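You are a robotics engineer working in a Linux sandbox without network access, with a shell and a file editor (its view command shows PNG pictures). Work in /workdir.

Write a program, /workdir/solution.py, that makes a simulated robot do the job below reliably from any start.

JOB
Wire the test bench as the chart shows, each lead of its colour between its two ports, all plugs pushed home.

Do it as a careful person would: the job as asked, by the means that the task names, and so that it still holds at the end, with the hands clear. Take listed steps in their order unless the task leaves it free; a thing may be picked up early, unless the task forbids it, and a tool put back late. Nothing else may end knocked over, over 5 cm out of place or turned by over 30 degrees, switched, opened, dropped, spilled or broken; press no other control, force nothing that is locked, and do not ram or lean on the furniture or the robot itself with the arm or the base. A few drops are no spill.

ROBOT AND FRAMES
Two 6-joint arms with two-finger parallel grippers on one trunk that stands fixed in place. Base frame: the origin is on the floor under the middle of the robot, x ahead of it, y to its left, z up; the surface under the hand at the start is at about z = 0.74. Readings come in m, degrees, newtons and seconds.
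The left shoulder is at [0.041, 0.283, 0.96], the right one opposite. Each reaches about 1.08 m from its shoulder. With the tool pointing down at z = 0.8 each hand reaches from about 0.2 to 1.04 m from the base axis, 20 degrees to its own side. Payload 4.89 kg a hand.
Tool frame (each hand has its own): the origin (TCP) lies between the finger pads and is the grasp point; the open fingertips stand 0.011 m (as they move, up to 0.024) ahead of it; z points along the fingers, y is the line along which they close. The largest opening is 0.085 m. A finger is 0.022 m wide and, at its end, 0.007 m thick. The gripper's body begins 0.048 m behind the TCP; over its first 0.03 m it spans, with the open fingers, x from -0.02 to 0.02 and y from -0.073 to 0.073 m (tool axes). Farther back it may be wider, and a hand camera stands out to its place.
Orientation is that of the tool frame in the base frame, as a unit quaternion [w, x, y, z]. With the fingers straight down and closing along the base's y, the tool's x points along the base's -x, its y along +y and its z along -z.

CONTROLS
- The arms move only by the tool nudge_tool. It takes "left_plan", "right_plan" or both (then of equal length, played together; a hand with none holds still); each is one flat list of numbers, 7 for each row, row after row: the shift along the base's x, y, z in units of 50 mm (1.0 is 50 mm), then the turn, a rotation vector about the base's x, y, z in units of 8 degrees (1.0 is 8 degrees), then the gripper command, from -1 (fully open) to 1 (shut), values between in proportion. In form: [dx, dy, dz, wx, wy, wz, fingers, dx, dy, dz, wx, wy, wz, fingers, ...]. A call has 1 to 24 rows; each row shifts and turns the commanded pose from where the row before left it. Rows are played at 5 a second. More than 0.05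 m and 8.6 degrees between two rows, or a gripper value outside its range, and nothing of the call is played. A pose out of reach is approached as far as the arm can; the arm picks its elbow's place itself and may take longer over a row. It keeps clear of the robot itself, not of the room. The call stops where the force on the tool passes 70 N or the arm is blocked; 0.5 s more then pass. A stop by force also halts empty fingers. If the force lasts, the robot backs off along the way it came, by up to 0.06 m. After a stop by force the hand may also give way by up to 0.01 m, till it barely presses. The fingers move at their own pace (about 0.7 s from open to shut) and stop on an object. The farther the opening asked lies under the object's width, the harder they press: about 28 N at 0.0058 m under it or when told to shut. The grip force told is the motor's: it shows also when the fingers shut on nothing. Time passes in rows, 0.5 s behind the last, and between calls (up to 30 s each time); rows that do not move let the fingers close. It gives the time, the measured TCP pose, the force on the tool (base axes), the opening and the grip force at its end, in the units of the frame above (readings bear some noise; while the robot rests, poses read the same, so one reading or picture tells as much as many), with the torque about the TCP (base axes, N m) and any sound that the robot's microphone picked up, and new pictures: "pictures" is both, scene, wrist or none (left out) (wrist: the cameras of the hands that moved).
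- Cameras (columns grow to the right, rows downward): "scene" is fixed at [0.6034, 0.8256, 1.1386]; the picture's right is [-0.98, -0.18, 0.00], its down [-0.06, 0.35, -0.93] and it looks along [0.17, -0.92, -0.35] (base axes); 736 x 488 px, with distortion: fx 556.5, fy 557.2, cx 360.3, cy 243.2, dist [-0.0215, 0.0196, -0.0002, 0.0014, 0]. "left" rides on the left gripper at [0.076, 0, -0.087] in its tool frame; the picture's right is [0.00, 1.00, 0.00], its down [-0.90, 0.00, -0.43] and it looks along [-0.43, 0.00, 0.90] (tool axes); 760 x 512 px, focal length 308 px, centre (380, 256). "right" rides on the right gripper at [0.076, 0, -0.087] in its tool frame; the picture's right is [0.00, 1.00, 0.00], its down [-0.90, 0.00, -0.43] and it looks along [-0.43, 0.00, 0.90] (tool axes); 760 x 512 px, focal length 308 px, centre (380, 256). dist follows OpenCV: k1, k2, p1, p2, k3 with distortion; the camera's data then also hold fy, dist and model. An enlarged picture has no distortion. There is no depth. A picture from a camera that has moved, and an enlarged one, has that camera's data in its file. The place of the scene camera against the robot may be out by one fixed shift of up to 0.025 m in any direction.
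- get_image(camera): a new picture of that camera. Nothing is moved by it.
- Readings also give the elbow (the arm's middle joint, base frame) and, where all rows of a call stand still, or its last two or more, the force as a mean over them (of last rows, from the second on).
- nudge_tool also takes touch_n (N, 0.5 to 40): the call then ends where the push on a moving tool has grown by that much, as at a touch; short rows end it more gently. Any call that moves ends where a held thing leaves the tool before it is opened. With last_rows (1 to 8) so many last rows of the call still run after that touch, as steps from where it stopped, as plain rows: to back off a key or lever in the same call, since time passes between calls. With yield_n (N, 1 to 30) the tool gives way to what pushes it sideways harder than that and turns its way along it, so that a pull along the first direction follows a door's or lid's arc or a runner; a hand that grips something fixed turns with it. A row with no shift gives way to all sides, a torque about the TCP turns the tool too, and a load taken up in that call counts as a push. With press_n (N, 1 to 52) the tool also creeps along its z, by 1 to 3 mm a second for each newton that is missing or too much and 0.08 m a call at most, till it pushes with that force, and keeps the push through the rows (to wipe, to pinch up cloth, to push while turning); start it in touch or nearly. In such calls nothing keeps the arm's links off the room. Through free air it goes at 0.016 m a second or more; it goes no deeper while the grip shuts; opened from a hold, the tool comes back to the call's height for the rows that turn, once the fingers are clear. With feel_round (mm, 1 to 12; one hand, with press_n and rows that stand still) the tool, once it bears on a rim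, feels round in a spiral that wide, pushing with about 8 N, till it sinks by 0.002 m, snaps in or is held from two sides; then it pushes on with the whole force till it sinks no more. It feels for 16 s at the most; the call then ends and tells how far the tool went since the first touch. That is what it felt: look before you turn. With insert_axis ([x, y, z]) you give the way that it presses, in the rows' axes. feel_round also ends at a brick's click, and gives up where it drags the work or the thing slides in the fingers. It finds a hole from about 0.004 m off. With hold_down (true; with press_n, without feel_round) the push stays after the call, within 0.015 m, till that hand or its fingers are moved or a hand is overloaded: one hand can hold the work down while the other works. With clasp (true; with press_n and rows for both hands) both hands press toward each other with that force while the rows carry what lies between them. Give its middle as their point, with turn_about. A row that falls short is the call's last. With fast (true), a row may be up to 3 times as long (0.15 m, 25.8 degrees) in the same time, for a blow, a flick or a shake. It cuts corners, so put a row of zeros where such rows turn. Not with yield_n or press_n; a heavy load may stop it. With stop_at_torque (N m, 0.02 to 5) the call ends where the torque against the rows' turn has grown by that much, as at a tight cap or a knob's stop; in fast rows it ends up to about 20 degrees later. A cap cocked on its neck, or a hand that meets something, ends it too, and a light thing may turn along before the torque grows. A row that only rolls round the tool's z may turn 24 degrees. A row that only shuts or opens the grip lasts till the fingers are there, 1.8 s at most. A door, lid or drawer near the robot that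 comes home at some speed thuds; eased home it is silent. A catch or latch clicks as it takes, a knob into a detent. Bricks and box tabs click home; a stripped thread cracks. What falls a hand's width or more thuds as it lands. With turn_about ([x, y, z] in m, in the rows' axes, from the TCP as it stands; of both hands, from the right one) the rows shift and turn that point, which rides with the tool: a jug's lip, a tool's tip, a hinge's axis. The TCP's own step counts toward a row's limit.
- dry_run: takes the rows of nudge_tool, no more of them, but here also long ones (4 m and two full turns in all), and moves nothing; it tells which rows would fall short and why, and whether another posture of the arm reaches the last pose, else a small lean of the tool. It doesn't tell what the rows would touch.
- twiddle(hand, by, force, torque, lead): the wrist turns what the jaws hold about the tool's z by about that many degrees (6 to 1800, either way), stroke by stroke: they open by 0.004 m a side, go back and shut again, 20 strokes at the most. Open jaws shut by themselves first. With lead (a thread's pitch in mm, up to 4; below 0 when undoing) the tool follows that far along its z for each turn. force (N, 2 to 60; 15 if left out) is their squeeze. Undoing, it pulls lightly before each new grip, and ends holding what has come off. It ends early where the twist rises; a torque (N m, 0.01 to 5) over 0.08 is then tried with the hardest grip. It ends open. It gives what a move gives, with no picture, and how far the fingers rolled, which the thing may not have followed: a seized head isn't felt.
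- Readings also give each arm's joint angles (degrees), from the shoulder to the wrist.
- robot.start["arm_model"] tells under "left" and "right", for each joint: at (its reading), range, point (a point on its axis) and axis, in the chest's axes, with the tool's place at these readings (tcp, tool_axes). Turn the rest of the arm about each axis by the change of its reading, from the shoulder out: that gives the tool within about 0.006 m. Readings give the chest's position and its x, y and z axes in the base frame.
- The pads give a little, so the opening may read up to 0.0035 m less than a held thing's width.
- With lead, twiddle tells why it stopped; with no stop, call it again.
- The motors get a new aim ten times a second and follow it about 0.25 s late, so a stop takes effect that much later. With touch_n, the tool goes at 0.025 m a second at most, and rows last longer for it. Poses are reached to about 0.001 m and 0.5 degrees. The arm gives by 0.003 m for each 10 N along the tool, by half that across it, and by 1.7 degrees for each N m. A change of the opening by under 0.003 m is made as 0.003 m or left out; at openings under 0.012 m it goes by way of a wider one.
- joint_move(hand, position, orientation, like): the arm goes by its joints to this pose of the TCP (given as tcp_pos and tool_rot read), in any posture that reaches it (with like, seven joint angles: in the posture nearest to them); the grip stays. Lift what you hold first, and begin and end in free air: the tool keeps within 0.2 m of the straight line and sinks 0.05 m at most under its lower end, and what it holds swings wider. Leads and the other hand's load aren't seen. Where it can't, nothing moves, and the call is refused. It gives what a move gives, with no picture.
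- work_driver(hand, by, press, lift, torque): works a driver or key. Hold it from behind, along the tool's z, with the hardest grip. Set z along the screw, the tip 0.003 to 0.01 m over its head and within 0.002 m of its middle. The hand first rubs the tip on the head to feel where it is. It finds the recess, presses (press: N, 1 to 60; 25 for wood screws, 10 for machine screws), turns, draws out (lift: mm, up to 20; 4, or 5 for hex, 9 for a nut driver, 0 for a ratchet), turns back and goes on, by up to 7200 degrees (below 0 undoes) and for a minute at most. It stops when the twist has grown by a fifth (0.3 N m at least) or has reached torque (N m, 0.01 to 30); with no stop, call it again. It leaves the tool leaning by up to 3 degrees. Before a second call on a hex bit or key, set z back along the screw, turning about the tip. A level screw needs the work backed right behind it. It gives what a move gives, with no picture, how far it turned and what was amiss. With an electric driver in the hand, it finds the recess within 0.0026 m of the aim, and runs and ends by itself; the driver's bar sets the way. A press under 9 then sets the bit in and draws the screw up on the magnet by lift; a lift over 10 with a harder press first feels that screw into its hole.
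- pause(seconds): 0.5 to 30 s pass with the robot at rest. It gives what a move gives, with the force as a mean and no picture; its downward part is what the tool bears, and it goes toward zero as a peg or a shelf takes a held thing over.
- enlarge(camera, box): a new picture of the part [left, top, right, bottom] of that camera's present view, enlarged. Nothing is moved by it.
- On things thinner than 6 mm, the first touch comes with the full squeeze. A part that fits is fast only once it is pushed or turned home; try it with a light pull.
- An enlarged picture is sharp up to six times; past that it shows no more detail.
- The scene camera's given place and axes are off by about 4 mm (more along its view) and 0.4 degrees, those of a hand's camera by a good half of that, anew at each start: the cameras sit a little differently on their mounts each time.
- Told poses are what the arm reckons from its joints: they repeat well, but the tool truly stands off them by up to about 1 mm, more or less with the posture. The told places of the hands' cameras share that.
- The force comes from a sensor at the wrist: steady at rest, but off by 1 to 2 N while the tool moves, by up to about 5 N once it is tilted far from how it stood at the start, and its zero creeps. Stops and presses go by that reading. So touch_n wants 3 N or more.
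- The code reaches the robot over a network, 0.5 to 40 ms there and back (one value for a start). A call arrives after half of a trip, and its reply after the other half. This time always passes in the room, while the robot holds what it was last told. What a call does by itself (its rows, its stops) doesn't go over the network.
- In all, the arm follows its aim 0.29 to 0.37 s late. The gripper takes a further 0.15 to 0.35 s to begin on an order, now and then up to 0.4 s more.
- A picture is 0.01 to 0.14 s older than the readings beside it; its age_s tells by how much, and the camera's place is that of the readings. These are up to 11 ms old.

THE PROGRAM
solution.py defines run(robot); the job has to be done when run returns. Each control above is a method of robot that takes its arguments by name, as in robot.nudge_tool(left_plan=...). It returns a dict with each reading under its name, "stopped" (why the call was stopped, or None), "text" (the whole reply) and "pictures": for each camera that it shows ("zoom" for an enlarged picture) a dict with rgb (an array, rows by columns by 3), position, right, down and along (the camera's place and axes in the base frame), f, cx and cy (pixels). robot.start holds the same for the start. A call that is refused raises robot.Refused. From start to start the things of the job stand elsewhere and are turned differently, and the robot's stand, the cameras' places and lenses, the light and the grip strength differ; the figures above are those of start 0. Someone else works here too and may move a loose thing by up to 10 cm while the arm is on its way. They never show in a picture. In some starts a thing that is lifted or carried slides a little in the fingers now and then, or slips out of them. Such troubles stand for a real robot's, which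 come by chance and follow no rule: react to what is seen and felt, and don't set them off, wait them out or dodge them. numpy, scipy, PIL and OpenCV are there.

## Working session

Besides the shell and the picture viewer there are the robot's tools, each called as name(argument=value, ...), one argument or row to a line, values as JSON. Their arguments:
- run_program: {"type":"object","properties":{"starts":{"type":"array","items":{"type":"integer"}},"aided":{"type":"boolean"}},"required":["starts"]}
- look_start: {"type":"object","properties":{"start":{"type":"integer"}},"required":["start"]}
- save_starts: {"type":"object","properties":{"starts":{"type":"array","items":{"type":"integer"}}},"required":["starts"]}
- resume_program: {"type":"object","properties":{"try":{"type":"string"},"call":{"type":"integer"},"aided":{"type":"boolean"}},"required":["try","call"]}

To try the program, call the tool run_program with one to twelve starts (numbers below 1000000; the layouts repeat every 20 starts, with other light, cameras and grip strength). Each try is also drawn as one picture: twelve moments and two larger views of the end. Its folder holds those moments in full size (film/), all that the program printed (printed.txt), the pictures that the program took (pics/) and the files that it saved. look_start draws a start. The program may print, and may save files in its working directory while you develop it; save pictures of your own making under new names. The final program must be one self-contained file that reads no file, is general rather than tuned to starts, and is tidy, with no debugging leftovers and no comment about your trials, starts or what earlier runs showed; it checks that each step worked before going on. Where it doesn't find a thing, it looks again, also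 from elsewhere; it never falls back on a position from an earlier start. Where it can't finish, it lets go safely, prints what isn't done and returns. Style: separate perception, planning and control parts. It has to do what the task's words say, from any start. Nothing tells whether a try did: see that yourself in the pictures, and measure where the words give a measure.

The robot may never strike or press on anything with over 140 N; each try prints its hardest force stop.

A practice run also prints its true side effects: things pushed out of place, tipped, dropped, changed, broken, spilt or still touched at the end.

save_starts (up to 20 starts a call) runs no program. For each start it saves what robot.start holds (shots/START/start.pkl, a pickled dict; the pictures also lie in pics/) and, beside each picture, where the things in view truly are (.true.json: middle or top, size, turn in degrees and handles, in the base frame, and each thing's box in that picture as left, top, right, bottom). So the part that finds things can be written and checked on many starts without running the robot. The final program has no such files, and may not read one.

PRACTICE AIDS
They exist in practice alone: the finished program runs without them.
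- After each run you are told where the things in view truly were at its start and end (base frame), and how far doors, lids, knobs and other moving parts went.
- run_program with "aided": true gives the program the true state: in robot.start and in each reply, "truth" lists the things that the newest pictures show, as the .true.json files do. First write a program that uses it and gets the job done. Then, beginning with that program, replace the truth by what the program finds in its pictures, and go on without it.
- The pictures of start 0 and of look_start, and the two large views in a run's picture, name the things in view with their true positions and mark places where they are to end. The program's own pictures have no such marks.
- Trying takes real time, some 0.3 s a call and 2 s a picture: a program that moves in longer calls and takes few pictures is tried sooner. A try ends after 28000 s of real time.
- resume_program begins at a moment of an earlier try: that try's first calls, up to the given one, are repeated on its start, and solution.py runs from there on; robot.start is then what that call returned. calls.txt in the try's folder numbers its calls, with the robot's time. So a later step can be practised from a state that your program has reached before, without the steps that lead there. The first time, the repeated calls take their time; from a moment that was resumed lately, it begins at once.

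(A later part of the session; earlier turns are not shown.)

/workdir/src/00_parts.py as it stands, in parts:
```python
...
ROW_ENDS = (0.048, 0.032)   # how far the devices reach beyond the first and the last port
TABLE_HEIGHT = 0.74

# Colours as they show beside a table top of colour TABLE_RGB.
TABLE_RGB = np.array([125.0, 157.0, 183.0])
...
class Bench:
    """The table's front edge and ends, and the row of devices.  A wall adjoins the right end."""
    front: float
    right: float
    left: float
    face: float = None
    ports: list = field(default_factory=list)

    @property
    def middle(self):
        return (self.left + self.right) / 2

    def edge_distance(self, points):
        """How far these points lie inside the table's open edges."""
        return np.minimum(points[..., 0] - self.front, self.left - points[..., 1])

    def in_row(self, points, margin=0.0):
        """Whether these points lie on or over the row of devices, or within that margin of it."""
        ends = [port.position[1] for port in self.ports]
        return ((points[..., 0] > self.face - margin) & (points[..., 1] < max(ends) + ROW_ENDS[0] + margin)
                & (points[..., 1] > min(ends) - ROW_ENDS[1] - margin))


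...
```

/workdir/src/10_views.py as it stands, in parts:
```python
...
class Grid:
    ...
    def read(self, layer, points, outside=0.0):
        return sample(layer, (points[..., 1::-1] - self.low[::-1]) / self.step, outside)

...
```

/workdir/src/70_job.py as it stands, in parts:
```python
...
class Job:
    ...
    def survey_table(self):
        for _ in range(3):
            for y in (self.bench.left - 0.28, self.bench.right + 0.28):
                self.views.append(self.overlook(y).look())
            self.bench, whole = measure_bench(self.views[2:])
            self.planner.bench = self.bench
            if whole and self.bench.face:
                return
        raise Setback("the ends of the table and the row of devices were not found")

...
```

```bash
cd /workdir; cat src/20_survey.py src/30_leads.py
```

```text
# ======================================================================================
# Perception: the bench, its ports and the chart
# ======================================================================================

def find_front_edge(views):
    """The yaw in which the table lies beyond its front edge, or None."""
    points, inward = [], []
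    for view in views:
        mask = smooth(table_mask(view), 3.0)
        rows, columns = np.nonzero(np.abs(mask - 0.5) < 0.07)
        pixels = np.stack([columns, rows], axis=1).astype(float)
        slope = np.stack([np.gradient(mask, axis=k)[rows, columns] for k in (1, 0)], axis=1)
        points.append(view.on_table(pixels))
        inward.append(unit(view.on_table(pixels + unit(slope + 1e-9)) - points[-1]))
    points, inward = np.concatenate(points), np.concatenate(inward)
    best = np.zeros(len(points), bool)
    for yaw in np.arange(-75.0, 75.0, 1.0):
        facing = inward @ heading(yaw) > 0.95
        if facing.sum() > best.sum():
            depth = points @ heading(yaw)
            counts, edges = np.histogram(depth[facing], np.arange(0.0, 1.5, 0.005))
            middle = edges[np.convolve(counts, np.ones(3), "same").argmax()] + 0.0025
            on_line = facing & (np.abs(depth - middle) < 0.008)
            best = on_line if on_line.sum() > best.sum() else best
    if best.sum() < 150:
        return None
    along = cv2.fitLine(points[best, :2].astype(np.float32), cv2.DIST_HUBER, 0.001, 1e-4, 1e-4)
    return float(np.degrees(np.arctan(-along[0, 0] / along[1, 0])))


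def measure_bench(views):
    """The bench's outline as far as the views show it, and whether they show both its ends."""
    grid = Grid((0.1, -1.3), (1.5, 1.3), 0.002)
    seen, table = np.zeros((2,) + grid.points.shape[:2])
    for view in views:
        shown = view.shows(grid.points)
        seen += shown
        table[shown] += sample(table_mask(view).astype(np.float32), view.project(grid.points[shown]))
    table, seen = table > 0.5 * seen, seen > 0
    widths = table.sum(1)
    front = np.argmax(widths > 0.5 * widths.max())
    strip = slice(front + 5, front + 100)
    right, left = np.nonzero(table[strip].sum(0) > 20)[0][[0, -1]]
    whole = all(seen[strip, np.clip(beyond, 0, len(grid.y) - 1)].sum() > 30
                for beyond in (right - 10, left + 10))
    bench = Bench(grid.x[front], grid.y[right], grid.y[left])
    ahead = 6
    ending = table[:-ahead] & seen[ahead:] & ~table[ahead:]
    last = front + 50 + np.argmax(ending[front + 50:].sum(1))
    if ending[last].sum() > 0.5 * (left - right):
        rows = last + int(np.median(table[last:last + ahead + 1, ending[last]].sum(0)))
        bench.face = grid.x[rows]
    return bench, whole


def port_zones(kind, step, ringed):
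    """Soft masks of a port's hole, rim, coloured ring (if `ringed`) and surround, and their window."""
    across = np.arange(-round(0.009 / step), round(0.009 / step) + 1) * step
    up = across[:, None]
    if kind is TEST:
        distance = np.hypot(across, up) - kind.tip_width / 2
    else:
        distance = np.maximum(np.abs(across) - kind.tip_width / 2, np.abs(up) - kind.tip_height / 2)
    limits = [PORT_PLAY, 2 * PORT_PLAY] + [SOCKET_RING - kind.tip_width / 2] * ringed
    within = [0.5 - 0.5 * np.tanh((distance - limit) / 0.0003) for limit in limits]
    zones = np.diff([np.zeros_like(distance), *within, np.ones_like(distance)], axis=0)
    return zones, distance < limits[-1] + 0.0012


def port_likeness(rgb, zones, window):
    """For each place of a face's picture, how much of its variance a port there would explain."""
    basis = np.linalg.qr(np.column_stack([np.ones(window.sum()), zones[:-1, window].T]))[0]
    kernels = np.zeros((basis.shape[1],) + window.shape)
    kernels[:, window] = basis.T
    rgb = rgb.astype(float)
    mean, *parts = [(cv2.filter2D(rgb, -1, kernel) ** 2).sum(-1) for kernel in kernels]
    variance = cv2.filter2D((rgb ** 2).sum(-1), -1, window.astype(float)) - mean
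    return sum(parts) / (variance + 40.0 * window.sum())


def face_points(middle, across, up):
    """Points of the upright face through `middle`: rows run upward, columns to the left."""
    return middle + np.stack(np.broadcast_arrays(0.0, across, up[:, None]), axis=-1)


def at_port_height(eye, point):
    """Where the ray from the eye through a point passes the ports' height."""
    return eye + (point - eye) * (PORT_HEIGHT - eye[2]) / (point[2] - eye[2])


def find_ports(view, bench):
    """The empty ports that a view shows."""
    step = 0.00025
    middle = np.array([bench.face, 0.0, PORT_HEIGHT])
    across = np.arange(bench.right, bench.left, step)
    across = across[view.shows(face_points(middle, across, np.zeros(1)))[0]]
    if len(across) < 100:
        return []
    points = face_points(middle, across, np.arange(-0.018, 0.018, step))
    rgb = smooth(view.colours(points), 0.8)
    ports = []
    for kind in (WIDE, NARROW, TEST):
        zones, window = port_zones(kind, step, ringed=kind is TEST)
        half = len(window) // 2
        usable = ndimage.minimum_filter(view.shows(points), len(window), mode="constant")
        score = usable * port_likeness(rgb, zones, window)
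        for row, column in zip(*np.nonzero((score == ndimage.maximum_filter(score, 41)) & (score > 0.6))):
            patch = rgb[row - half:row + half + 1, column - half:column + half + 1]
            ports.append(Port(kind, at_port_height(view.eye, points[row, column]),
                              np.median(patch[window & (zones[2] > 0.9)], axis=0), score[row, column]))
    return ports


def locate_port(view, port, reach):
    """Where a close view shows a port, within that reach of its known place, and how clearly."""
    step, position = 0.00015, port.position
    zones, window = port_zones(port.kind, step, ringed=False)
    half = len(window) // 2
    for search in (reach, 0.001):
        span = np.arange(-round(search / step) - half, round(search / step) + half + 1) * step
        points = face_points(position, span, span)
        score = port_likeness(smooth(view.colours(points), 1.0), zones, window)[half:-half, half:-half]
        peak = np.unravel_index(score.argmax(), score.shape)
        summits = ndimage.label(score >= 0.9 * score.max())[0]
        row, column = ndimage.center_of_mass(score - 0.89 * score.max(), summits, summits[peak])
        up, across = span[half] + step * np.array([row, column])
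        position = at_port_height(view.eye, position + up * UP + across * LEFT)
    return position, float(score.max())


def settle_ports(sightings):
    """One port for each place, the clearest of its sightings."""
    ports = []
    for port in sorted(sightings, key=lambda port: -port.score):
        if all(abs(port.position[1] - other.position[1]) > 0.02 for other in ports):
            ports.append(port)
    return sorted(ports, key=lambda port: -port.position[1])


def name_by_colour(ports, names, palette):
    """The ports in the order of these colour names."""
    seen, known = chroma([port.rgb for port in ports]), chroma([palette[name] for name in names])
    misfit = np.linalg.norm(known[:, None] - seen, axis=-1) ** 2
    return [ports[k] for k in optimize.linear_sum_assignment(misfit)[1]]


def read_chart(view):
    """The phones' colours from the top of the chart down, or None if their swatches don't show."""
    rgb = smooth(view.rgb, 1.2)[:view.clear_rows]
    tint = chroma(rgb)
    references = chroma([*PHONE_RGB.values(), TABLE_RGB, LEAD_RGB["white"], (220, 200, 210)])
    nearest = np.linalg.norm(tint[:, :, None] - references, axis=-1).argmin(-1)
    swatches = []
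    for number in range(len(PHONE_RGB)):
        mask = ndimage.binary_opening((nearest == number) & (rgb.max(-1) > 60), iterations=2)
        _, _, stats, centres = cv2.connectedComponentsWithStats(mask.astype(np.uint8))
        width, height, area = stats[:, 2:].T
        compact = (area > 0.6 * width * height) & (area > 40) & (area < 3000) & (width < 1.5 * height)
        swatches.append(np.column_stack([centres, np.sqrt(area)])[compact])
    for column in map(np.array, itertools.product(*swatches)):
        order = np.argsort(-column[:, 1])
        steps, size = np.diff(column[order, :2], axis=0), column[:, 2].mean()
        pitch = np.abs(steps.mean(0))
        if (np.ptp(steps, axis=0).max() < 0.4 * size and np.ptp(column[:, 2]) < 0.4 * size
                and pitch[0] < pitch[1] < 2.5 * size):
            return [list(PHONE_RGB)[k] for k in order]
    return None


def chart_links(ports, phone_colours):
    """The chart's lines: the hub's ports count from the left, and test sockets pair by colour."""
    hub, phones, sockets = ([port for port in ports if port.kind is kind] for kind in (WIDE, NARROW, TEST))
    links = []
    for number, (port, phone, colour) in enumerate(
            zip(hub, name_by_colour(phones, phone_colours, PHONE_RGB), phone_colours), start=1):
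        port.name, phone.name = f"hub port {number}", f"the {colour} phone"
        links.append(Link("white", (port, phone)))
    sockets = name_by_colour(sockets, TEST_COLOURS * 2, LEAD_RGB)
    for number, colour in enumerate(TEST_COLOURS):
        pair = sorted(sockets[number::len(TEST_COLOURS)], key=lambda port: -port.position[1])
        pair[0].name, pair[1].name = f"the left {colour} socket", f"the right {colour} socket"
        links.append(Link(colour, tuple(pair)))
    return links
# ======================================================================================
# Perception: the leads on the table
# ======================================================================================

def table_shading(rgb, table, valid, blur):
    """What the bare table would look like at each pixel, with the soft shadows on it."""
    bare = ndimage.binary_erosion(is_table(rgb, table) & valid, iterations=2).astype(np.float32)
    small = cv2.resize(np.dstack([rgb * bare[..., None], bare]), None, fx=0.125, fy=0.125,
                       interpolation=cv2.INTER_AREA)
    mixed = smooth(small, blur / 8) + 0.01 * smooth(small, blur / 2) + 1e-5 * np.append(table, 1.0)
    return cv2.resize((mixed[..., :3] / mixed[..., 3:]).astype(np.float32), rgb.shape[1::-1])


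def lead_masks(rgb, shading):
    """For each colour of lead, the pixels that have it."""
    logs = np.log((rgb + 4.0) / (shading + 4.0))
    green, blue = logs[..., 1] - logs[..., 0], logs[..., 2] - logs[..., 0]
    masks = {"red": green < -0.6, "yellow": (green > -0.6) & (blue < -0.7), "blue": blue > 0.28}
    warm = ndimage.binary_opening(masks["red"] | masks["yellow"])
    plain = ~ndimage.binary_dilation(warm, iterations=2) & (blue < 0.15)
    masks["white"] = plain & (logs[..., 0] - 1.5 * blue > 0.45) & (logs[..., 2] > -0.25)
    masks["black"] = plain & (logs[..., 2] + 1.5 * blue < -0.7) & (logs[..., 2] < -0.25)
    return masks


class Scan:
    """What lies on the table, from views out of one place."""

    def __init__(self, views, bench, low, high, step):
        self.grid, self.eye = Grid(low, high, step, z=0.003), views[0].eye
        rgb, seen = self.grid.picture(views)
        rgb = smooth(rgb, 0.7)
        points = self.grid.points
        over_devices = points + (self.eye - points) * DEVICE_HEIGHT / self.eye[2]
        self.valid = (ndimage.binary_erosion(seen, iterations=3) & (bench.edge_distance(points) > 0.003)
                      & (points[..., 1] > bench.right + 0.006)
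                      & ~bench.in_row(points, 0.007) & ~bench.in_row(over_devices))
        table = table_colour(rgb[self.valid])
        shading = table_shading(rgb, TABLE_RGB if table is None else table, self.valid, 0.008 / step)
        self.masks = {colour: ndimage.binary_opening(mask & self.valid).astype(np.float32)
                      for colour, mask in lead_masks(rgb, shading).items()}
        self.taken = np.max(list(self.masks.values()), axis=0)
        self.plugs = [plug for colour in self.masks for plug in self.find_plugs(colour)]

    def apparent(self, points):
        """Where points at any height show on the raster."""
        return self.eye + (points - self.eye) * (self.eye[2] - self.grid.z) / (self.eye[2] - points[..., 2:])

    def plug_likeness(self, layer, kind, middles, yaws):
        """How well a layer shows a plug's body at each of these places and yaws, its cable behind."""
        forward, sideways = heading(yaws)[:, None], heading(yaws + 90.0)[:, None]
        lean = (middles.mean(0) - self.eye) * kind.height / 2 / self.eye[2]
        length = kind.length / 2 + 0.6 * np.abs(forward @ lean)[..., None]
        width = kind.width / 2 + 0.6 * np.abs(sideways @ lean)[..., None]

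        def cover(along, beyond, across, aside):
            along, beyond, across, aside = (np.ravel(part)[:, None] for part in
                                            np.broadcast_arrays(along, beyond, across, aside))
            offsets = forward * (along * length + beyond) + sideways * (across * width + aside)
            return self.grid.read(layer, self.apparent(middles)[:, None, None] + offsets).mean(-1)

        sides, spread = np.array([[-1.0], [1.0]]), np.linspace(-0.7, 0.7, 5)
        body = (cover(spread, 0.0, sides, -0.001 * sides) + cover(sides, -0.001 * sides, spread, 0.0)) / 2
        flanks = cover(spread, 0.0, sides, 0.002 * sides)
        shoulders = cover(-1.0, np.array([-0.002, -0.005]), 0.0, sides * (kind.width / 2 + 0.0005))
        cable = cover(-1.0, -np.arange(0.002, 0.026, 0.003), 0.0, 0.0)
        ahead = cover(1.0, kind.tip_length + np.array([0.002, 0.005, 0.008]), 0.0, 0.001 * sides)
        cheeks = cover(1.0, np.array([0.002, 0.004]), sides, 0.0)
        return body + 0.4 * (cable - 1) - 0.5 * flanks - 0.25 * (shoulders + cheeks) - 0.15 * ahead

    def fit_plug(self, colour, layer, kind, middle):
        """The plug of that kind that fits best near a place."""
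        yaw, middle = 0.0, np.array([*middle[:2], kind.height / 2])
        for reach, turn, count in ((0.006, 180.0, 48), (0.002, 8.0, 9), (0.0007, 2.0, 5)):
            span = np.linspace(-reach, reach, 7)
            middles = middle + np.array(list(itertools.product(span, span, [0.0])))
            yaws = yaw + np.linspace(-turn, turn, count)
            scores = self.plug_likeness(layer, kind, middles, yaws)
            best, best_yaw = np.unravel_index(scores.argmax(), scores.shape)
            middle, yaw = middles[best], yaws[best_yaw]
        return Plug(colour, kind, middle, wrap(yaw), float(scores.max()))

    def find_plugs(self, colour):
        mask, step = self.masks[colour], self.grid.step
        kinds = (WIDE, NARROW) if colour == "white" else (TEST,)
        solid = cv2.morphologyEx(mask, cv2.MORPH_CLOSE, np.ones((3, 3)))
        depth = smooth(cv2.distanceTransform(solid.astype(np.uint8), cv2.DIST_L2, 5), 0.002 / step) * step
        peaks = (depth == ndimage.maximum_filter(depth, int(0.012 / step))) & (depth > 0.19 * kinds[-1].width)
        layer = smooth(solid, 0.0007 / step)
        fits = [self.fit_plug(colour, layer, kind, middle) for middle in self.grid.points[peaks] for kind in kinds]
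        plugs = []
        for plug in sorted(fits, key=lambda plug: -plug.score):
            if plug.score > 0.45 and all(np.linalg.norm(plug.position - other.position) > 0.012 for other in plugs):
                plugs.append(plug)
        return plugs

    def crowding(self, plug):
        """The share of the fingers' places beside a plug that other things take up."""
        sideways = heading(plug.yaw + 90.0)
        lean = abs((plug.position - self.eye) @ sideways) / self.eye[2] * plug.kind.height / 2
        across = plug.kind.width / 2 + np.linspace(lean + 0.002, 0.013, 12)
        points = (plug.point(0.0) - np.linspace(0.003, 0.027, 13)[:, None, None] * heading(plug.yaw)
                  + np.concatenate([across, -across])[:, None] * sideways)
        return float(self.grid.read(self.taken, self.apparent(points)).mean())

    def follow_cable(self, colour, start, yaw):
        """The likeliest courses of a cable from a point on.

        Yields for each step the length so far, and the courses' points, last yaws and costs.
        """
        stride, turns = 0.005, np.arange(-18.0, 19.0, 4.5)
        mask = self.masks[colour]
        layer = np.maximum(smooth(mask, 0.001 / self.grid.step), 0.6 * (self.taken - mask))
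        shifts = np.linspace(-0.003, 0.003, 7)[:, None] * heading(yaw + 90.0)
        courses = (self.apparent(start) + shifts)[:, None]
        yaws, costs = np.full(len(courses), float(yaw)), np.zeros(len(courses))
        for count in range(1, int(1.25 * CABLE_LENGTH / stride)):
            yaws = (yaws[:, None] + turns).ravel()
            parents = np.repeat(np.arange(len(courses)), len(turns))
            ends = courses[parents, -1] + stride * heading(yaws)
            missing = 1.0 - self.grid.read(layer, np.stack([ends, ends - stride / 2 * heading(yaws)])).mean(0)
            costs = (costs[:, None] + (turns / 25.0) ** 2).ravel() + 3.0 * missing ** 2
            order = np.argsort(costs)
            cells = np.column_stack([ends[order, :2] / 0.0015, yaws[order] / 9.0]).round()
            kept = order[np.sort(np.unique(cells, axis=0, return_index=True)[1])[:600]]
            courses = np.concatenate([courses[parents[kept]], ends[kept, None]], axis=1)
            yaws, costs = yaws[kept], costs[kept]
            yield count * stride, courses, yaws, costs

    def trace(self, colour, start, yaw, plugs):
        """For each of these plugs, how unlikely it is to end the cable that leaves a point."""
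        doubts = np.full(len(plugs), 30.0)
        for length, courses, yaws, costs in self.follow_cable(colour, start, yaw):
            for number, plug in enumerate(plugs):
                misfit = ((np.linalg.norm(courses[:, -1] - self.apparent(plug.cable_end), axis=1) / 0.004) ** 2
                          + (wrap(yaws - plug.yaw) / 20.0) ** 2 + ((length - CABLE_LENGTH) / 0.015) ** 2)
                doubts[number] = min(doubts[number], (costs + misfit).min())
        return doubts
```

```bash
cd /workdir; cat src/50_reach.py src/55_plan.py; cat dev/tail.py dev/x_profile.py dev/lib.py dev/build.py
```

```text
# ======================================================================================
# Planning: what an arm can reach
# ======================================================================================

LINK_RADIUS = 0.078         # of the arm's joint housings, with a margin
JOINT_MARGINS = np.array([8.0, 8.0, 18.0, 8.0, 8.0, 6.0])
HAND_CORNERS = np.array([(x, y, z) for x, half, z in ((0.100, 0.025, -0.085), (0.0, 0.078, -0.055),
                                                     (-0.075, 0.025, -0.100), (0.0, 0.055, 0.020))
                         for y in (-half, half)])


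class Kinematics:
    """An arm's joints: which poses they reach, and where the links then lie."""

    def __init__(self, start, side, frame):
        model, chest = start["arm_model"][side], np.array(start["chest axes"])
        turning = np.any(model["axis"], axis=1)
        self.points = frame.point(model["point"] @ chest + start["chest position"])[turning]
        self.axes = frame.vector(model["axis"] @ chest)[turning]
        self.tcp = frame.point(model["tcp"] @ chest + start["chest position"])
        self.tool_axes = frame.vector(model["tool_axes"] @ chest).T
        self.limits = ((model["range"] - np.array(model["at"])[:, None])[turning]
                       + JOINT_MARGINS[:, None] * (1, -1))

    def forward(self, angles):
        """The joints' places and axes, and the tool's, with the joints turned by these angles."""
        turns = Rotation.from_rotvec(self.axes * angles[:, None], degrees=True).as_matrix()
        rotation, shift, points, axes = np.eye(3), np.zeros(3), [], []
        for point, axis, turn in zip(self.points, self.axes, turns):
            points.append(rotation @ point + shift)
            axes.append(rotation @ axis)
            rotation, shift = rotation @ turn, shift + rotation @ (point - turn @ point)
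        return np.array(points), np.array(axes), rotation @ self.tcp + shift, rotation @ self.tool_axes

    def solve(self, pose):
        """The joints' places nearest to that pose, and whether it is reached within their ranges."""
        angles, goal = np.zeros(len(self.axes)), pose.axes
        for _ in range(30):
            points, axes, tcp, tool_axes = self.forward(angles)
            miss = np.concatenate([pose.position - tcp,
                                   0.3 * Rotation.from_matrix(goal @ tool_axes.T).as_rotvec()])
            if np.linalg.norm(miss) < 0.001:
                angles[-1] = self.limits[-1].mean() + wrap(angles[-1] - self.limits[-1].mean())
                return points, bool(np.all((self.limits[:, 0] < angles) & (angles < self.limits[:, 1])))
            slopes = np.hstack([np.cross(axes, tcp - points), 0.3 * axes])
            step = np.degrees(slopes @ np.linalg.solve(slopes.T @ slopes + 1e-4 * np.eye(6), miss))
            angles += step * min(1.0, 30.0 / np.abs(step).max())
        return points, False

    def unwound(self, pose):
        """The same pose with its yaw counted from the arm's own heading, as the wrist turns."""
        points = self.solve(pose)[0]
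        outward = points[3] - points[0]
        own = np.degrees(np.arctan2(outward[1], outward[0]))
        return replace(pose, yaw=own + wrap(pose.yaw - own))

    def allows(self, pose, bench):
        """Whether the arm reaches that pose and stays off the wall."""
        points, reached = self.solve(pose)
        corners = pose.position + HAND_CORNERS @ pose.axes.T
        return (reached and points[2:, 1].min() - LINK_RADIUS > bench.right
                and corners[:, 1].min() - 0.01 > bench.right)

    def allows_path(self, poses, bench):
        poses = [self.unwound(pose) for pose in poses]
        return all(self.allows(first.toward(last, share), bench)
                   for first, last in zip(poses, poses[1:]) for share in (0.25, 0.5, 0.75, 1.0))


# ======================================================================================
# Planning: which plug goes where, and how
# ======================================================================================

GRASP_TILT = 20.0           # leaves plug and port in the camera's view between the fingers
GRASP_SETBACK = 0.0187      # of the fingertips' lowest point behind a plug's front
GRASP_PLAY = 0.008          # of the opening over a plug's width
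TRAVEL_HEIGHT = 0.13
HANG_HEIGHT = 0.40          # at which a lead hangs clear of everything
FAR_STANDOFF = 0.075        # at which the camera sees a held plug against the table
NEAR_STANDOFF = 0.020
LANDING_RADIUS = 0.29       # of a free plug round the port that holds its lead's other end


def fingertip_pose(point, yaw, tilt=GRASP_TILT):
    """The pose that sets the lowest point of the fingertips on the table at that point."""
    down = np.array([np.sin(np.radians(tilt)), 0.0, np.cos(np.radians(tilt))])
    lowest = np.array([PAD_HALF_WIDTH, 0.0, TIP_REACH]) + PAD_CORNER * (down - (1.0, 0.0, 1.0))
    return placing(lowest, [*point[:2], 0.0], yaw, tilt)


def grasp_pose(plug):
    return fingertip_pose(plug.point(-GRASP_SETBACK), plug.yaw)


def close_look_pose(plug):
    """Over a plug, with the camera looking steeply at it."""
    return grasp_pose(plug).shifted(0.10 * UP + 0.04 * heading(plug.yaw))


def hold_of(plug, grasp):
    """How a plug sits in fingers that shut on it with their tips on the table."""
    front = (plug.point(0.0) - grasp.position) @ grasp.axes
    return Hold(plug.colour, plug.kind, front * (1.0, 0.0, 1.0), grasp.tilt)


def usual_hold(kind):
    plug = Plug("", kind, kind.height / 2 * UP, 0.0, 0.0)
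    return hold_of(plug, grasp_pose(plug))


def hand_points(opening):
    """Points on the gripper and its camera, in the tool frame."""
    rises = np.array([0.0, 0.012, 0.025, 0.037, 0.039, 0.047, 0.055, 0.063, 0.072, 0.09])
    widths = opening / 2 + np.interp(rises, [0.0, 0.037, 0.039, 0.09], [0.0075, 0.010, 0.023, 0.054])
    depths = np.interp(rises, [0.037, 0.06], [PAD_HALF_WIDTH, 0.02])
    fingers = [(x * depth, y * width, TIP_REACH - rise) for rise, width, depth in zip(rises, widths, depths)
               for x in (-1, 0, 1) for y in (-1, -0.6, 0.6, 1)]
    return np.array(fingers + list(itertools.product((0.06, 0.08, 0.098), (-0.02, 0.0, 0.02), [-0.058])))


@dataclass
class Plan:
    """One plug's way into its port.  A lead's first plug also says where the other is to land."""
    arm: object
    plug: Plug
    link: Link
    port: Port
    roll: float
    cost: float
    carry: list
    landing: np.ndarray = None


class Planner:
    """Chooses arms, grasps and paths on the surveyed bench."""

    def __init__(self, bench, arms):
        self.bench, self.arms = bench, arms

    def viewpoint(self, eye, tilt, slack, preferred):
        """The arm and pose that bring a camera to that place, or within `slack` of it along y."""
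        options = []
        for arm in self.arms:
            for shift in sorted(np.linspace(-slack, slack, 13), key=abs):
                pose = placing(CAMERA_PLACE, eye + shift * LEFT, 0.0, tilt)
                if arm.kinematics.allows(pose, self.bench):
                    options.append((abs(shift) + slack / 2 * (arm is not preferred), arm, pose))
                    break
        if not options:
            raise Setback("no arm reaches a place to look from")
        return min(options, key=lambda option: option[0])[1:]

    def route(self, arm, start, goal):
        """The poses that lead from one pose to another over everything on the table."""
        first, last = (pose.at_height(max(pose.position[2], TRAVEL_HEIGHT)) for pose in (start, goal))
        for spare in (0.0, 0.25, 0.33, 0.42):
            inner = [replace(pose, position=np.array([min(pose.position[0], self.bench.face - spare / 2),
                                                      max(pose.position[1], self.bench.right + spare),
                                                      pose.position[2]])) for pose in (first, last)]
            route = [first, *inner, last] if spare else [first, last]
            if arm.kinematics.allows_path(route, self.bench):
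                return route + [goal]
        return [first, last, goal]

    def hand_is_clear(self, pose, opening):
        """Whether the hand can come down to that pose past the devices and the plugs in them."""
        points = pose.position + hand_points(opening) @ pose.axes.T
        places = np.array([port.position[1] for port in self.bench.ports])
        tops = np.array([PHONE_HEIGHT if port.kind is NARROW else DEVICE_HEIGHT for port in self.bench.ports])
        near = np.abs(points[:, 1:2] - places) < np.abs(points[:, 1:2] - places).min(1, keepdims=True) + 0.025
        blocked = self.bench.in_row(points, 0.005) & (points[:, 2] < (near * tops).max(1) + 0.003)
        for port in self.bench.ports:
            blocked |= (port.filled & (points[:, 0] > port.cable_end[0] - 0.012) & (points[:, 2] < PORT_HEIGHT + 0.008)
                        & (np.abs(points[:, 1] - port.position[1]) < port.kind.width / 2 + 0.005))
        return not blocked.any()

    def has_room(self, plug):
        return (self.hand_is_clear(grasp_pose(plug), plug.kind.width + GRASP_PLAY)
                and self.bench.edge_distance(plug.point(-GRASP_SETBACK)) > 0.002)

    def can_grasp(self, arm, plug):
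        return all(arm.kinematics.allows(pose, self.bench) for pose in (grasp_pose(plug), close_look_pose(plug)))

    def roll_for(self, arm, port):
        """The least roll about a round pin with which an arm serves a port, or None if it cannot."""
        hold = usual_hold(port.kind)
        for roll in (0.0, -12.0, -20.0, -27.0, -34.0) if port.kind is TEST else (0.0,):
            if all(arm.kinematics.allows(hold.pose_at(port, standoff, roll), self.bench)
                   for standoff in (FAR_STANDOFF, -port.kind.tip_length - 0.004)):
                return roll
        return None

    def hang_pose(self, arm, point, yaw):
        """A pose over that point, or as near it as the arm reaches, in which a lead hangs clear."""
        shoulder = arm.kinematics.points[0]
        for share in np.arange(0.0, 0.31, 0.05):
            pose = Pose(point + share * unit(shoulder - point), yaw, GRASP_TILT).at_height(HANG_HEIGHT)
            if arm.kinematics.allows(pose, self.bench):
                return pose, share
        return None, 1.0

    def laying(self, arm, plug, landing, goal):
        """The poses that lift a lead clear by a plug and lay it out from `landing` toward `goal`."""
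        way = unit((goal.position - landing) * (1.0, 1.0, 0.0))
        yaw = float(np.degrees(np.arctan2(way[1], way[0])))
        middle = plug.position - 0.12 * heading(plug.yaw)
        middle[0] = np.clip(middle[0], self.bench.front + 0.06, self.bench.front + 0.16)
        middle[1] = max(middle[1], self.bench.right + 0.33)
        top, _ = self.hang_pose(arm, middle, plug.yaw)
        hang, shortfall = self.hang_pose(arm, landing + 0.06 * way, yaw)
        if top is None or shortfall > 0.06:
            return None
        descent = [Pose(landing + along * way, yaw + (1.0 - share) * wrap(goal.yaw - yaw), GRASP_TILT,
                        (1.0 - share) * goal.roll).at_height(height)
                   for along, height, share in ((0.09, 0.30, 1.0), (0.155, 0.19, 1.0), (0.215, 0.11, 0.6))]
        carry = [grasp_pose(plug).shifted(0.07 * UP), top, hang, *descent, goal]
        return carry if arm.kinematics.allows_path(carry, self.bench) else None

    def landings(self, scan, link, port):
        """Places for the free end of a lead whose other end is in `port`, best first, with costs."""
        other = link.other(port)
        side = np.sign(other.position[1] - port.position[1])
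        clutter = smooth(scan.taken, 0.02 / scan.grid.step)
        options = []
        for yaw in side * np.arange(96.0, 132.0, 5.0):
            place = port.cable_end * (1.0, 1.0, 0.0) + LANDING_RADIUS * heading(yaw)
            free_plug = Plug(link.colour, other.kind, place, yaw, 0.0)
            overhang = 0.045 - self.bench.edge_distance(place + 0.055 * heading(yaw))
            if overhang < 0.03 and any(self.can_grasp(arm, free_plug) and self.roll_for(arm, other) is not None
                                       for arm in self.arms):
                options.append((4.0 * float(scan.grid.read(clutter, place, 0.05)) + 15.0 * max(overhang, 0.0)
                                + 0.004 * abs(abs(yaw) - 120.0), place))
        return sorted(options, key=lambda option: option[0])

    def first_plugs(self, scan, links):
        """Plans for starting a lead, best first: leads near the devices go before they get covered."""
        options = []
        for link, port in ((link, port) for link in links for port in link.ports):
            plugs = [plug for plug in scan.plugs
                     if (plug.colour, plug.kind) == (link.colour, port.kind) and self.has_room(plug)]
            low, high = sorted(port.position[1] for port in link.ports)
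            covered = [plug for plug in scan.plugs if plug.position[0] > self.bench.face - 0.16
                       and low - 0.04 < plug.position[1] < high + 0.04]
            for (cost, landing), plug in itertools.product(self.landings(scan, link, port)[:3], plugs):
                cost += (3.0 * (self.bench.face - plug.position[0]) + 10.0 * scan.crowding(plug)
                         + 0.1 * sum(other is not plug for other in covered) + 0.5 * (1.0 - plug.score))
                options.append((cost, plug, link, port, landing))
        for cost, plug, link, port, landing in sorted(options, key=lambda option: option[0]):
            for arm in self.arms:
                roll = self.roll_for(arm, port)
                if roll is not None and self.can_grasp(arm, plug):
                    carry = self.laying(arm, plug, landing, usual_hold(port.kind).pose_at(port, FAR_STANDOFF, roll))
                    if carry:
                        yield Plan(arm, plug, link, port, roll, cost, carry, landing)

    def second_plug(self, scan, plug, link):
        """The plan for finishing a lead with this plug, or None."""
        port, = link.open_ports
        for arm in self.arms if self.has_room(plug) else ():
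            roll = self.roll_for(arm, port)
            if roll is not None and self.can_grasp(arm, plug):
                goal = usual_hold(port.kind).pose_at(port, FAR_STANDOFF, roll)
                carry = [grasp_pose(plug).shifted(0.06 * UP), goal.shifted(0.025 * UP), goal]
                if arm.kinematics.allows_path(carry, self.bench):
                    return Plan(arm, plug, link, port, roll, 10.0 * scan.crowding(plug), carry)
        return None




# ---------------------------------------------------------------- DEV ONLY
import pickle as _pk, os as _os, time as _tm, traceback as _tb
np.set_printoptions(precision=4, suppress=True, linewidth=220)
_N = [0]
_T0 = _tm.time()
def log(*a):
    with open('log.txt', 'a') as f: print('%5.0f' % (_tm.time() - _T0), *a, file=f)
class _P(_pk.Pickler):
    def persistent_id(self, o):
        if isinstance(o, View):
            if not hasattr(o, '_f'):
                _N[0] += 1; o._f = 'rec/v%04d.png' % _N[0]
                cv2.imwrite(o._f, o.rgb[..., ::-1].astype(np.uint8), [cv2.IMWRITE_PNG_COMPRESSION, 1])
            return ('View', {k: v for k, v in o.__dict__.items() if k in ('_f', 'eye', 'axes', 'focal', 'centre', 'clear_rows')})
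        if isinstance(o, PlugType): return ('PlugType', o.name)
        if type(o).__name__ in ('Port', 'Link', 'Bench', 'Plug', 'Pose', 'Frame', 'Hold'):
            return (type(o).__name__, dict(o.__dict__))
def rec(name, *data):
    _os.makedirs('rec', exist_ok=True); _N[0] += 1; n = _N[0]
    with open('rec/%04d_%s.pkl' % (n, name), 'wb') as f: _P(f).dump(data)
    return n
def _recorded(name, show=lambda r: r):
    fn = globals()[name]
    def wrapper(*a):
        n = rec(name, *a); t = _tm.process_time(); r = fn(*a)
        log('REC', n, name, show(r), '%.1fs' % (_tm.process_time() - t)); return r
    globals()[name] = wrapper
_play = Arm.play
def _play2(self, steps, rest=0, **o):
    r = _play(self, steps, rest, **o); p = self.pose
    heard = [l for l in self.reply['text'].splitlines() if 'heard' in l]
    log('   mv', self.side[0], 't%.0f' % self.reply['time_s'], len(steps), p.position, '%.1f %.1f %.1f' % (p.yaw, p.tilt, p.roll), 'F', self.force.round(1), 'gap', self.gap, o or '', self.reply['stopped'] or '', *heard)
    return r
Arm.play = _play2
_scan_init = Scan.__init__
def _scan_init2(self, *a):
    n = rec('scan' if a[-1] > 0.0004 else 'close', *a); _scan_init(self, *a)
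    log('REC', n, 'scan', ' '.join('%s%s(%.3f,%.3f,%.0f|%.2f|%.2f)' % (p.colour[:3], p.kind.name[0].upper(), *p.position[:2], p.yaw, p.score, self.crowding(p)) for p in self.plugs))
Scan.__init__ = _scan_init2
_trace = Scan.trace
def _trace2(self, *a):
    r = _trace(self, *a); log('TRACE', a[0], r.round(1), [p.position[:2].round(3).tolist() for p in a[3]]); return r
Scan.trace = _trace2
for _n in ('measure_mount', 'locate_port', 'read_chart'): _recorded(_n)
def _logged(cls, name, show=lambda *a: ''):
    fn = getattr(cls, name)
    def wrapper(self, *a, **k):
        log('>>', name, show(*a))
        try: r = fn(self, *a, **k)
        except Setback as e:
            log('!! SETBACK', name, e); raise
        if r is not None: log('<<', name, r)
        return r
    setattr(cls, name, wrapper)
_logged(Job, 'plug_in', lambda p: '%s %s %s yaw %.0f -> %s %s roll %.0f cost %.2f landing %s' % (p.arm.side, p.plug.colour, p.plug.position[:2], p.plug.yaw, p.port.name, p.port.position, p.roll, p.cost, p.landing))
for _n in ('survey', 'grasp', 'touch_down', 'aim', 'push', 'start_lead', 'finish_lead'): _logged(Job, _n)
_run = run
def run(robot):
    try: _run(robot)
    except Exception:
        log(_tb.format_exc()); print(_tb.format_exc()[-600:])
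_aim = Job.aim
def _aim2(self, hold, port, roll):
    arm = self.arm
    rec('held', arm.zoom((380, 308), 5.0), hold, arm.pose)
    _aim(self, hold, port, roll)
Job.aim = _aim2
def _push(self, hold, port, roll):
    arm = self.arm; prof = []; snapped = False
    for i in range(26):
        _play(arm, [(0.0012 * FORWARD, np.zeros(3))], 0)
        tip = arm.position + arm.axes @ hold.front + port.kind.tip_length * FORWARD - port.position
        s = arm.heard('snap'); snapped |= s
        prof.append('%.1f:%.0f%s' % (tip[0] * 1e3, -arm.force[0], '*' * s))
        if i == 1: first = tip[1:] * 1e3
        if -arm.force[0] > 27 or (snapped and not s): break
    log('PROFILE', port.kind.name, snapped, first.round(1), (tip[1:] * 1e3).round(1), ' '.join(prof))
    rec('seated', arm.zoom((380, 308), 5.0), hold, arm.pose, port, snapped)
    return snapped
Job.push = _push
import pickle,sys,time,glob,os
for _f in sorted(glob.glob('/workdir/src/*.py')): exec(compile(open(_f).read(),_f,'exec'))
np.set_printoptions(precision=4,suppress=True,linewidth=220)
def load(f):
    run=os.path.dirname(os.path.dirname(f))
    class U(pickle.Unpickler):
        def persistent_load(s,p):
            t,d=p
            if t=='PlugType': return {k.name:k for k in (WIDE,NARROW,TEST)}[d]
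            o=object.__new__(globals()[t]); o.__dict__.update(d)
            if t=='View': o.rgb=cv2.imread(run+'/'+d['_f'])[...,::-1].astype(np.float32); o._p=run+'/'+d['_f']
            return o
    return U(open(f,'rb')).load()
def recs(run,name): return sorted(glob.glob(f'/workdir/runs/{run}/rec/*_{name}.pkl'))
def tag(f): p=f.split('/'); return p[-3].replace('start','')+':'+p[-1][:4]
def sheet(ims,cols,out='/tmp/a.png',scale=1.0):
    h=max(i.shape[0] for i in ims); w=max(i.shape[1] for i in ims)
    M=np.zeros((-(-len(ims)//cols)*h,cols*w,3),np.uint8)
    for k,i in enumerate(ims): M[k//cols*h:k//cols*h+i.shape[0],k%cols*w:k%cols*w+i.shape[1]]=np.clip(i,0,255)[...,::-1]
    if scale!=1: M=cv2.resize(M,None,fx=scale,fy=scale,interpolation=cv2.INTER_AREA)
    cv2.imwrite(out,M)
def text(im,t,at=(3,14),c=(255,0,0),s=0.45):
    im=np.ascontiguousarray(np.clip(im,0,255).astype(np.uint8)); cv2.putText(im,t,at,0,s,c,1,cv2.LINE_AA); return im
def draw_scan(sc,views,scale=1.0,masks=False):
    rgb,_=sc.grid.picture(views)
    if masks:
        rgb=np.full_like(rgb,110)*sc.valid[...,None]
        for c,m in sc.masks.items(): rgb[m>0]=LEAD_RGB[c]
    im=np.ascontiguousarray(cv2.resize(rgb[::-1,::-1],None,fx=scale,fy=scale,interpolation=cv2.INTER_AREA).astype(np.uint8))
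    def px(p): 
        q=(p[1::-1]-sc.grid.low[::-1])/sc.grid.step; return (int((rgb.shape[1]-1-q[0])*scale),int((rgb.shape[0]-1-q[1])*scale))
    for p in sc.plugs:
        cv2.line(im,px(p.position),px(p.point(0.02)),(255,0,255),1)
        cv2.putText(im,'%s%s%.2f'%(p.colour[:3] if p.colour!='white' else '',p.kind.name[0].upper() if p.colour=='white' else '',p.score),tuple(np.array(px(p.position))+(-18,-9)),0,0.4,(0,255,0) if masks else (0,0,0),1,cv2.LINE_AA)
    draw_scan.px=px
    return im
"""python3 dev/build.py [final | extra tail files...]"""
import sys,glob
src=''.join(open(f).read().rstrip('\n')+'\n\n\n' for f in sorted(glob.glob('/workdir/src/*.py'))).rstrip('\n')+'\n'
if sys.argv[1:]!=['final']:
    src+=open('/workdir/dev/tail.py').read()+''.join('\n'+open(f).read() for f in sys.argv[1:])
compile(src,'solution.py','exec')
open('/workdir/solution.py','w').write(src)
print(len(src.splitlines()),'lines')
```

run_program(
  starts=[0,4],
)

```text
start 0: the program ran to its end; ended at 0 s after 0 calls; force stops 0; side effects: none; picture: runs/009_start0/film.png
truly, at the start (base frame, m): white charging lead middle [0.811, 0.204, 0.744]; wide plug middle [0.768, 0.365, 0.744], turned 15.0 degrees; narrow plug middle [0.863, 0.049, 0.745], turned -156.0 degrees; white charging lead middle [0.736, 0.182, 0.742]; wide plug middle [0.72, 0.348, 0.744], turned 5.0 degrees; narrow plug middle [0.751, 0.018, 0.743], turned -175.0 degrees; white charging lead middle [0.822, 0.045, 0.743]; wide plug middle [0.826, 0.21, 0.744], turned 5.0 degrees; narrow plug middle [0.801, -0.118, 0.743], turned 172.0 degrees; white charging lead middle [0.849, 0.101, 0.742]; wide plug middle [0.847, 0.268, 0.744], turned 1.0 degrees; narrow plug middle [0.853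, -0.063, 0.743], turned -178.0 degrees; red test lead middle [0.638, -0.337, 0.743]; red test plug middle [0.639, -0.169, 0.744], turned 0.0 degrees; red test plug middle [0.637, -0.504, 0.744], turned 180.0 degrees; black test lead middle [0.737, -0.381, 0.743]
truly, at the end (base frame, m): white charging lead middle [0.811, 0.204, 0.744]; wide plug middle [0.768, 0.365, 0.744], turned 15.0 degrees; narrow plug middle [0.863, 0.049, 0.745], turned -156.0 degrees; white charging lead middle [0.736, 0.182, 0.742]; wide plug middle [0.72, 0.348, 0.744], turned 5.0 degrees; narrow plug middle [0.751, 0.018, 0.743], turned -175.0 degrees; white charging lead middle [0.822, 0.045, 0.743]; wide plug middle [0.826, 0.21, 0.744], turned 5.0 degrees; narrow plug middle [0.801, -0.118, 0.743], turned 172.0 degrees; white charging lead middle [0.849, 0.101, 0.742]; wide plug middle [0.847, 0.268, 0.744], turned 1.0 degrees; narrow plug middle [0.853, -0.063, 0.743], turned -178.0 degrees; red test lead middle [0.638, -0.337, 0.743]; red test plug middle [0.639, -0.169, 0.744], turned 0.0 degrees; red test plug middle [0.637, -0.504, 0.744], turned 180.0 degrees; black test lead middle [0.737, -0.381, 0.743]
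~~~~~^^^^^^^^^^^^^^^^^^^^^^^^^^^^^^^^^^^^^^^^^^^^^^^^^^^^^^^^
  File "solution.py", line 1147, in park
    arm.move(*self.planner.route(arm, arm.pose, Pose(self.frame.point(place), -self.frame.yaw)))
              ~~~~~~~~~~~~~~~~~~^^^^^^^^^^^^^^^^^^^^^^^^^^^^^^^^^^^^^^^^^^^^^^^^^^^^^^^^^^^^^^^
  File "solution.py", line 916, in route
    inner = [replace(pose, position=np.array([min(pose.position[0], self.bench.face - spare / 2),
                                                                    ~~~~~~~~~~~~~~~~^~~~~~~~~~~
TypeError: unsupported operand type(s) for -: 'NoneType' and 'float'

start 4: the program ran to its end; ended at 0 s after 0 calls; force stops 0; side effects: none; picture: runs/009_start4/film.png
truly, at the start (base frame, m): white charging lead middle [0.675, 0.21, 0.742]; wide plug middle [0.671, 0.376, 0.744], turned 3.0 degrees; narrow plug middle [0.657, 0.046, 0.743], turned 166.0 degrees; white charging lead middle [0.711, 0.112, 0.742]; wide plug middle [0.732, 0.278, 0.744], turned -8.0 degrees; narrow plug middle [0.685, -0.051, 0.743], turned 170.0 degrees; white charging lead middle [0.744, 0.13, 0.742]; wide plug middle [0.769, 0.295, 0.744], turned -9.0 degrees; narrow plug middle [0.719, -0.033, 0.743], turned 171.0 degrees; white charging lead middle [0.808, 0.209, 0.742]; wide plug middle [0.82, 0.376, 0.744], turned -4.0 degrees; narrow plug middle [0.797, 0.045, 0.743], turned 176.0 degrees; red test lead middle [0.646, -0.247, 0.743]; red test plug middle [0.653, -0.08, 0.744], turned -2.0 degrees; red test plug middle [0.639, -0.415, 0.744], turned 178.0 degrees; black test lead middle [0.735, -0.271, 0.743]
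truly, at the end (base frame, m): white charging lead middle [0.675, 0.21, 0.742]; wide plug middle [0.671, 0.376, 0.744], turned 3.0 degrees; narrow plug middle [0.657, 0.046, 0.743], turned 166.0 degrees; white charging lead middle [0.711, 0.112, 0.742]; wide plug middle [0.732, 0.278, 0.744], turned -8.0 degrees; narrow plug middle [0.685, -0.051, 0.743], turned 170.0 degrees; white charging lead middle [0.744, 0.13, 0.742]; wide plug middle [0.769, 0.295, 0.744], turned -9.0 degrees; narrow plug middle [0.719, -0.033, 0.743], turned 171.0 degrees; white charging lead middle [0.808, 0.209, 0.742]; wide plug middle [0.82, 0.376, 0.744], turned -4.0 degrees; narrow plug middle [0.797, 0.045, 0.743], turned 176.0 degrees; red test lead middle [0.646, -0.247, 0.743]; red test plug middle [0.653, -0.08, 0.744], turned -2.0 degrees; red test plug middle [0.639, -0.415, 0.744], turned 178.0 degrees; black test lead middle [0.735, -0.271, 0.743]
~~~~~^^^^^^^^^^^^^^^^^^^^^^^^^^^^^^^^^^^^^^^^^^^^^^^^^^^^^^^^
  File "solution.py", line 1147, in park
    arm.move(*self.planner.route(arm, arm.pose, Pose(self.frame.point(place), -self.frame.yaw)))
              ~~~~~~~~~~~~~~~~~~^^^^^^^^^^^^^^^^^^^^^^^^^^^^^^^^^^^^^^^^^^^^^^^^^^^^^^^^^^^^^^^
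  File "solution.py", line 916, in route
    inner = [replace(pose, position=np.array([min(pose.position[0], self.bench.face - spare / 2),
                                                                    ~~~~~~~~~~~~~~~~^~~~~~~~~~~
TypeError: unsupported operand type(s) for -: 'NoneType' and 'float'
```

```bash
cd /workdir; python3 - <<'E'
import re
p='src/20_survey.py'; s=open(p).read()
s=s.replace('''    """The bench's outline as far as the views show it, and whether they show both its ends."""''','''    """The bench's outline as far as the views show it, and whether they show all of it."""''')
s=s.replace('''    bench = Bench(grid.x[front], grid.y[right], grid.y[left])
    ahead = 6
    ending = table[:-ahead] & seen[ahead:] & ~table[ahead:]
    last = front + 50 + np.argmax(ending[front + 50:].sum(1))
    if ending[last].sum() > 0.5 * (left - right):
        rows = last + int(np.median(table[last:last + ahead + 1, ending[last]].sum(0)))
        bench.face = grid.x[rows]
    return bench, whole
''','''    ahead = 6
    ending = table[:-ahead] & seen[ahead:] & ~table[ahead:]
    last = front + 50 + np.argmax(ending[front + 50:].sum(1))
    if ending[last].sum() < 0.5 * (left - right):
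        return Bench(grid.x[front], grid.y[right], grid.y[left], grid.x[front] + WORKING_DEPTH), False
    face = last + int(np.median(table[last:last + ahead + 1, ending[last]].sum(0)))
    return Bench(grid.x[front], grid.y[right], grid.y[left], grid.x[face]), whole
''')
open(p,'w').write(s)
p='src/00_parts.py'; s=open(p).read()
s=s.replace("    face: float = None\n","    face: float\n").replace("TABLE_HEIGHT = 0.74\n","TABLE_HEIGHT = 0.74\nWORKING_DEPTH = 0.28        # roughly, from the table's front edge to the devices\n")
open(p,'w').write(s)
p='src/70_job.py'; s=open(p).read()
s=s.replace("if whole and self.bench.face:","if whole:")
open(p,'w').write(s)
E
python3 dev/build.py dev/x_profile.py
```

```text
1424 lines
```

run_program(
  starts=[0,4],
)

```text
start 0: the program ran to its end; ended at 959 s after 824 calls; force stops 0; side effects: none; picture: runs/010_start0/film.png
truly, at the start (base frame, m): white charging lead middle [0.811, 0.204, 0.744]; wide plug middle [0.768, 0.365, 0.744], turned 15.0 degrees; narrow plug middle [0.863, 0.049, 0.745], turned -156.0 degrees; white charging lead middle [0.736, 0.182, 0.742]; wide plug middle [0.72, 0.348, 0.744], turned 5.0 degrees; narrow plug middle [0.751, 0.018, 0.743], turned -175.0 degrees; white charging lead middle [0.822, 0.045, 0.743]; wide plug middle [0.826, 0.21, 0.744], turned 5.0 degrees; narrow plug middle [0.801, -0.118, 0.743], turned 172.0 degrees; white charging lead middle [0.849, 0.101, 0.742]; wide plug middle [0.847, 0.268, 0.744], turned 1.0 degrees; narrow plug middle [0.853, -0.063, 0.743], turned -178.0 degrees; red test lead middle [0.638, -0.337, 0.743]; red test plug middle [0.639, -0.169, 0.744], turned 0.0 degrees; red test plug middle [0.637, -0.504, 0.744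], turned 180.0 degrees; black test lead middle [0.737, -0.381, 0.743]
truly, at the end (base frame, m): white charging lead middle [0.707, 0.153, 0.742]; wide plug middle [0.758, 0.31, 0.744], turned -20.0 degrees; narrow plug middle [0.703, -0.004, 0.743], turned -165.0 degrees; white charging lead middle [0.741, -0.039, 0.752]; wide plug middle [0.81, 0.078, 0.748], turned 99.0 degrees; narrow plug middle [0.795, -0.161, 0.747], turned 72.0 degrees; white charging lead middle [0.822, 0.178, 0.763]; wide plug middle [0.893, 0.083, 0.78], turned -90.0 degrees; narrow plug middle [0.893, 0.278, 0.78], turned -90.0 degrees; white charging lead middle [0.586, 0.001, 0.73]; wide plug middle [0.625, 0.102, 0.752], turned -148.0 degrees; narrow plug middle [0.683, -0.015, 0.746], turned -46.0 degrees; red test lead middle [0.638, -0.337, 0.743]; red test plug middle [0.639, -0.169, 0.744], turned 0.0 degrees; red test plug middle [0.637, -0.504, 0.744], turned 180.0 degrees; black test lead middle [0.737, -0.38, 0.743]
trying again: the plug did not go in
trying again: the plug did not go in
trying again: the plug did not go in
trying again: the plug did not go in
trying again: the plug did not go in
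trying again: the plug did not go in
trying again: the plug did not go in
trying again: the plug did not go in
trying again: the plug did not go in
trying again: the right arm was stopped: stopped in row 9 (right hand): the held thing left the tool; the commanded pose is now the measured one
trying again: the plug did not go in
trying again: the plug did not go in
trying again: the plug did not go in
trying again: the plug did not go in
trying again: no plug lies free
4 leads done

start 4: the program ran to its end; ended at 940 s after 733 calls; force stops 0; side effects: none; picture: runs/010_start4/film.png
truly, at the start (base frame, m): white charging lead middle [0.675, 0.21, 0.742]; wide plug middle [0.671, 0.376, 0.744], turned 3.0 degrees; narrow plug middle [0.657, 0.046, 0.743], turned 166.0 degrees; white charging lead middle [0.711, 0.112, 0.742]; wide plug middle [0.732, 0.278, 0.744], turned -8.0 degrees; narrow plug middle [0.685, -0.051, 0.743], turned 170.0 degrees; white charging lead middle [0.744, 0.13, 0.742]; wide plug middle [0.769, 0.295, 0.744], turned -9.0 degrees; narrow plug middle [0.719, -0.033, 0.743], turned 171.0 degrees; white charging lead middle [0.808, 0.209, 0.742]; wide plug middle [0.82, 0.376, 0.744], turned -4.0 degrees; narrow plug middle [0.797, 0.045, 0.743], turned 176.0 degrees; red test lead middle [0.646, -0.247, 0.743]; red test plug middle [0.653, -0.08, 0.744], turned -2.0 degrees; red test plug middle [0.639, -0.415, 0.744], turned 178.0 degrees; black test lead middle [0.735, -0.271, 0.743]
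truly, at the end (base frame, m): white charging lead middle [0.675, 0.21, 0.742]; wide plug middle [0.671, 0.376, 0.744], turned 3.0 degrees; narrow plug middle [0.657, 0.046, 0.743], turned 166.0 degrees; white charging lead middle [0.711, 0.112, 0.742]; wide plug middle [0.732, 0.278, 0.744], turned -8.0 degrees; narrow plug middle [0.685, -0.051, 0.743], turned 170.0 degrees; white charging lead middle [0.743, 0.129, 0.743]; wide plug middle [0.771, 0.294, 0.744], turned -8.0 degrees; narrow plug middle [0.719, -0.034, 0.743], turned 172.0 degrees; white charging lead middle [0.785, 0.064, 0.751]; wide plug middle [0.782, 0.212, 0.744], turned -24.0 degrees; narrow plug middle [0.893, -0.013, 0.78], turned -91.0 degrees; red test lead middle [0.809, -0.235, 0.763]; red test plug middle [0.894, -0.306, 0.78], turned -90.0 degrees; red test plug middle [0.894, -0.175, 0.78], turned -90.0 degrees; black test lead middle [0.808, -0.232, 0.76]
trying again: the plug did not go in
trying again: the plug did not go in
trying again: the plug did not go in
trying again: the plug did not go in
trying again: the plug did not go in
trying again: the plug did not go in
trying again: the plug did not go in
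trying again: the plug did not go in
trying again: the plug did not go in
trying again: the plug did not go in
trying again: the plug did not go in
trying again: the plug did not go in
4 leads done
```

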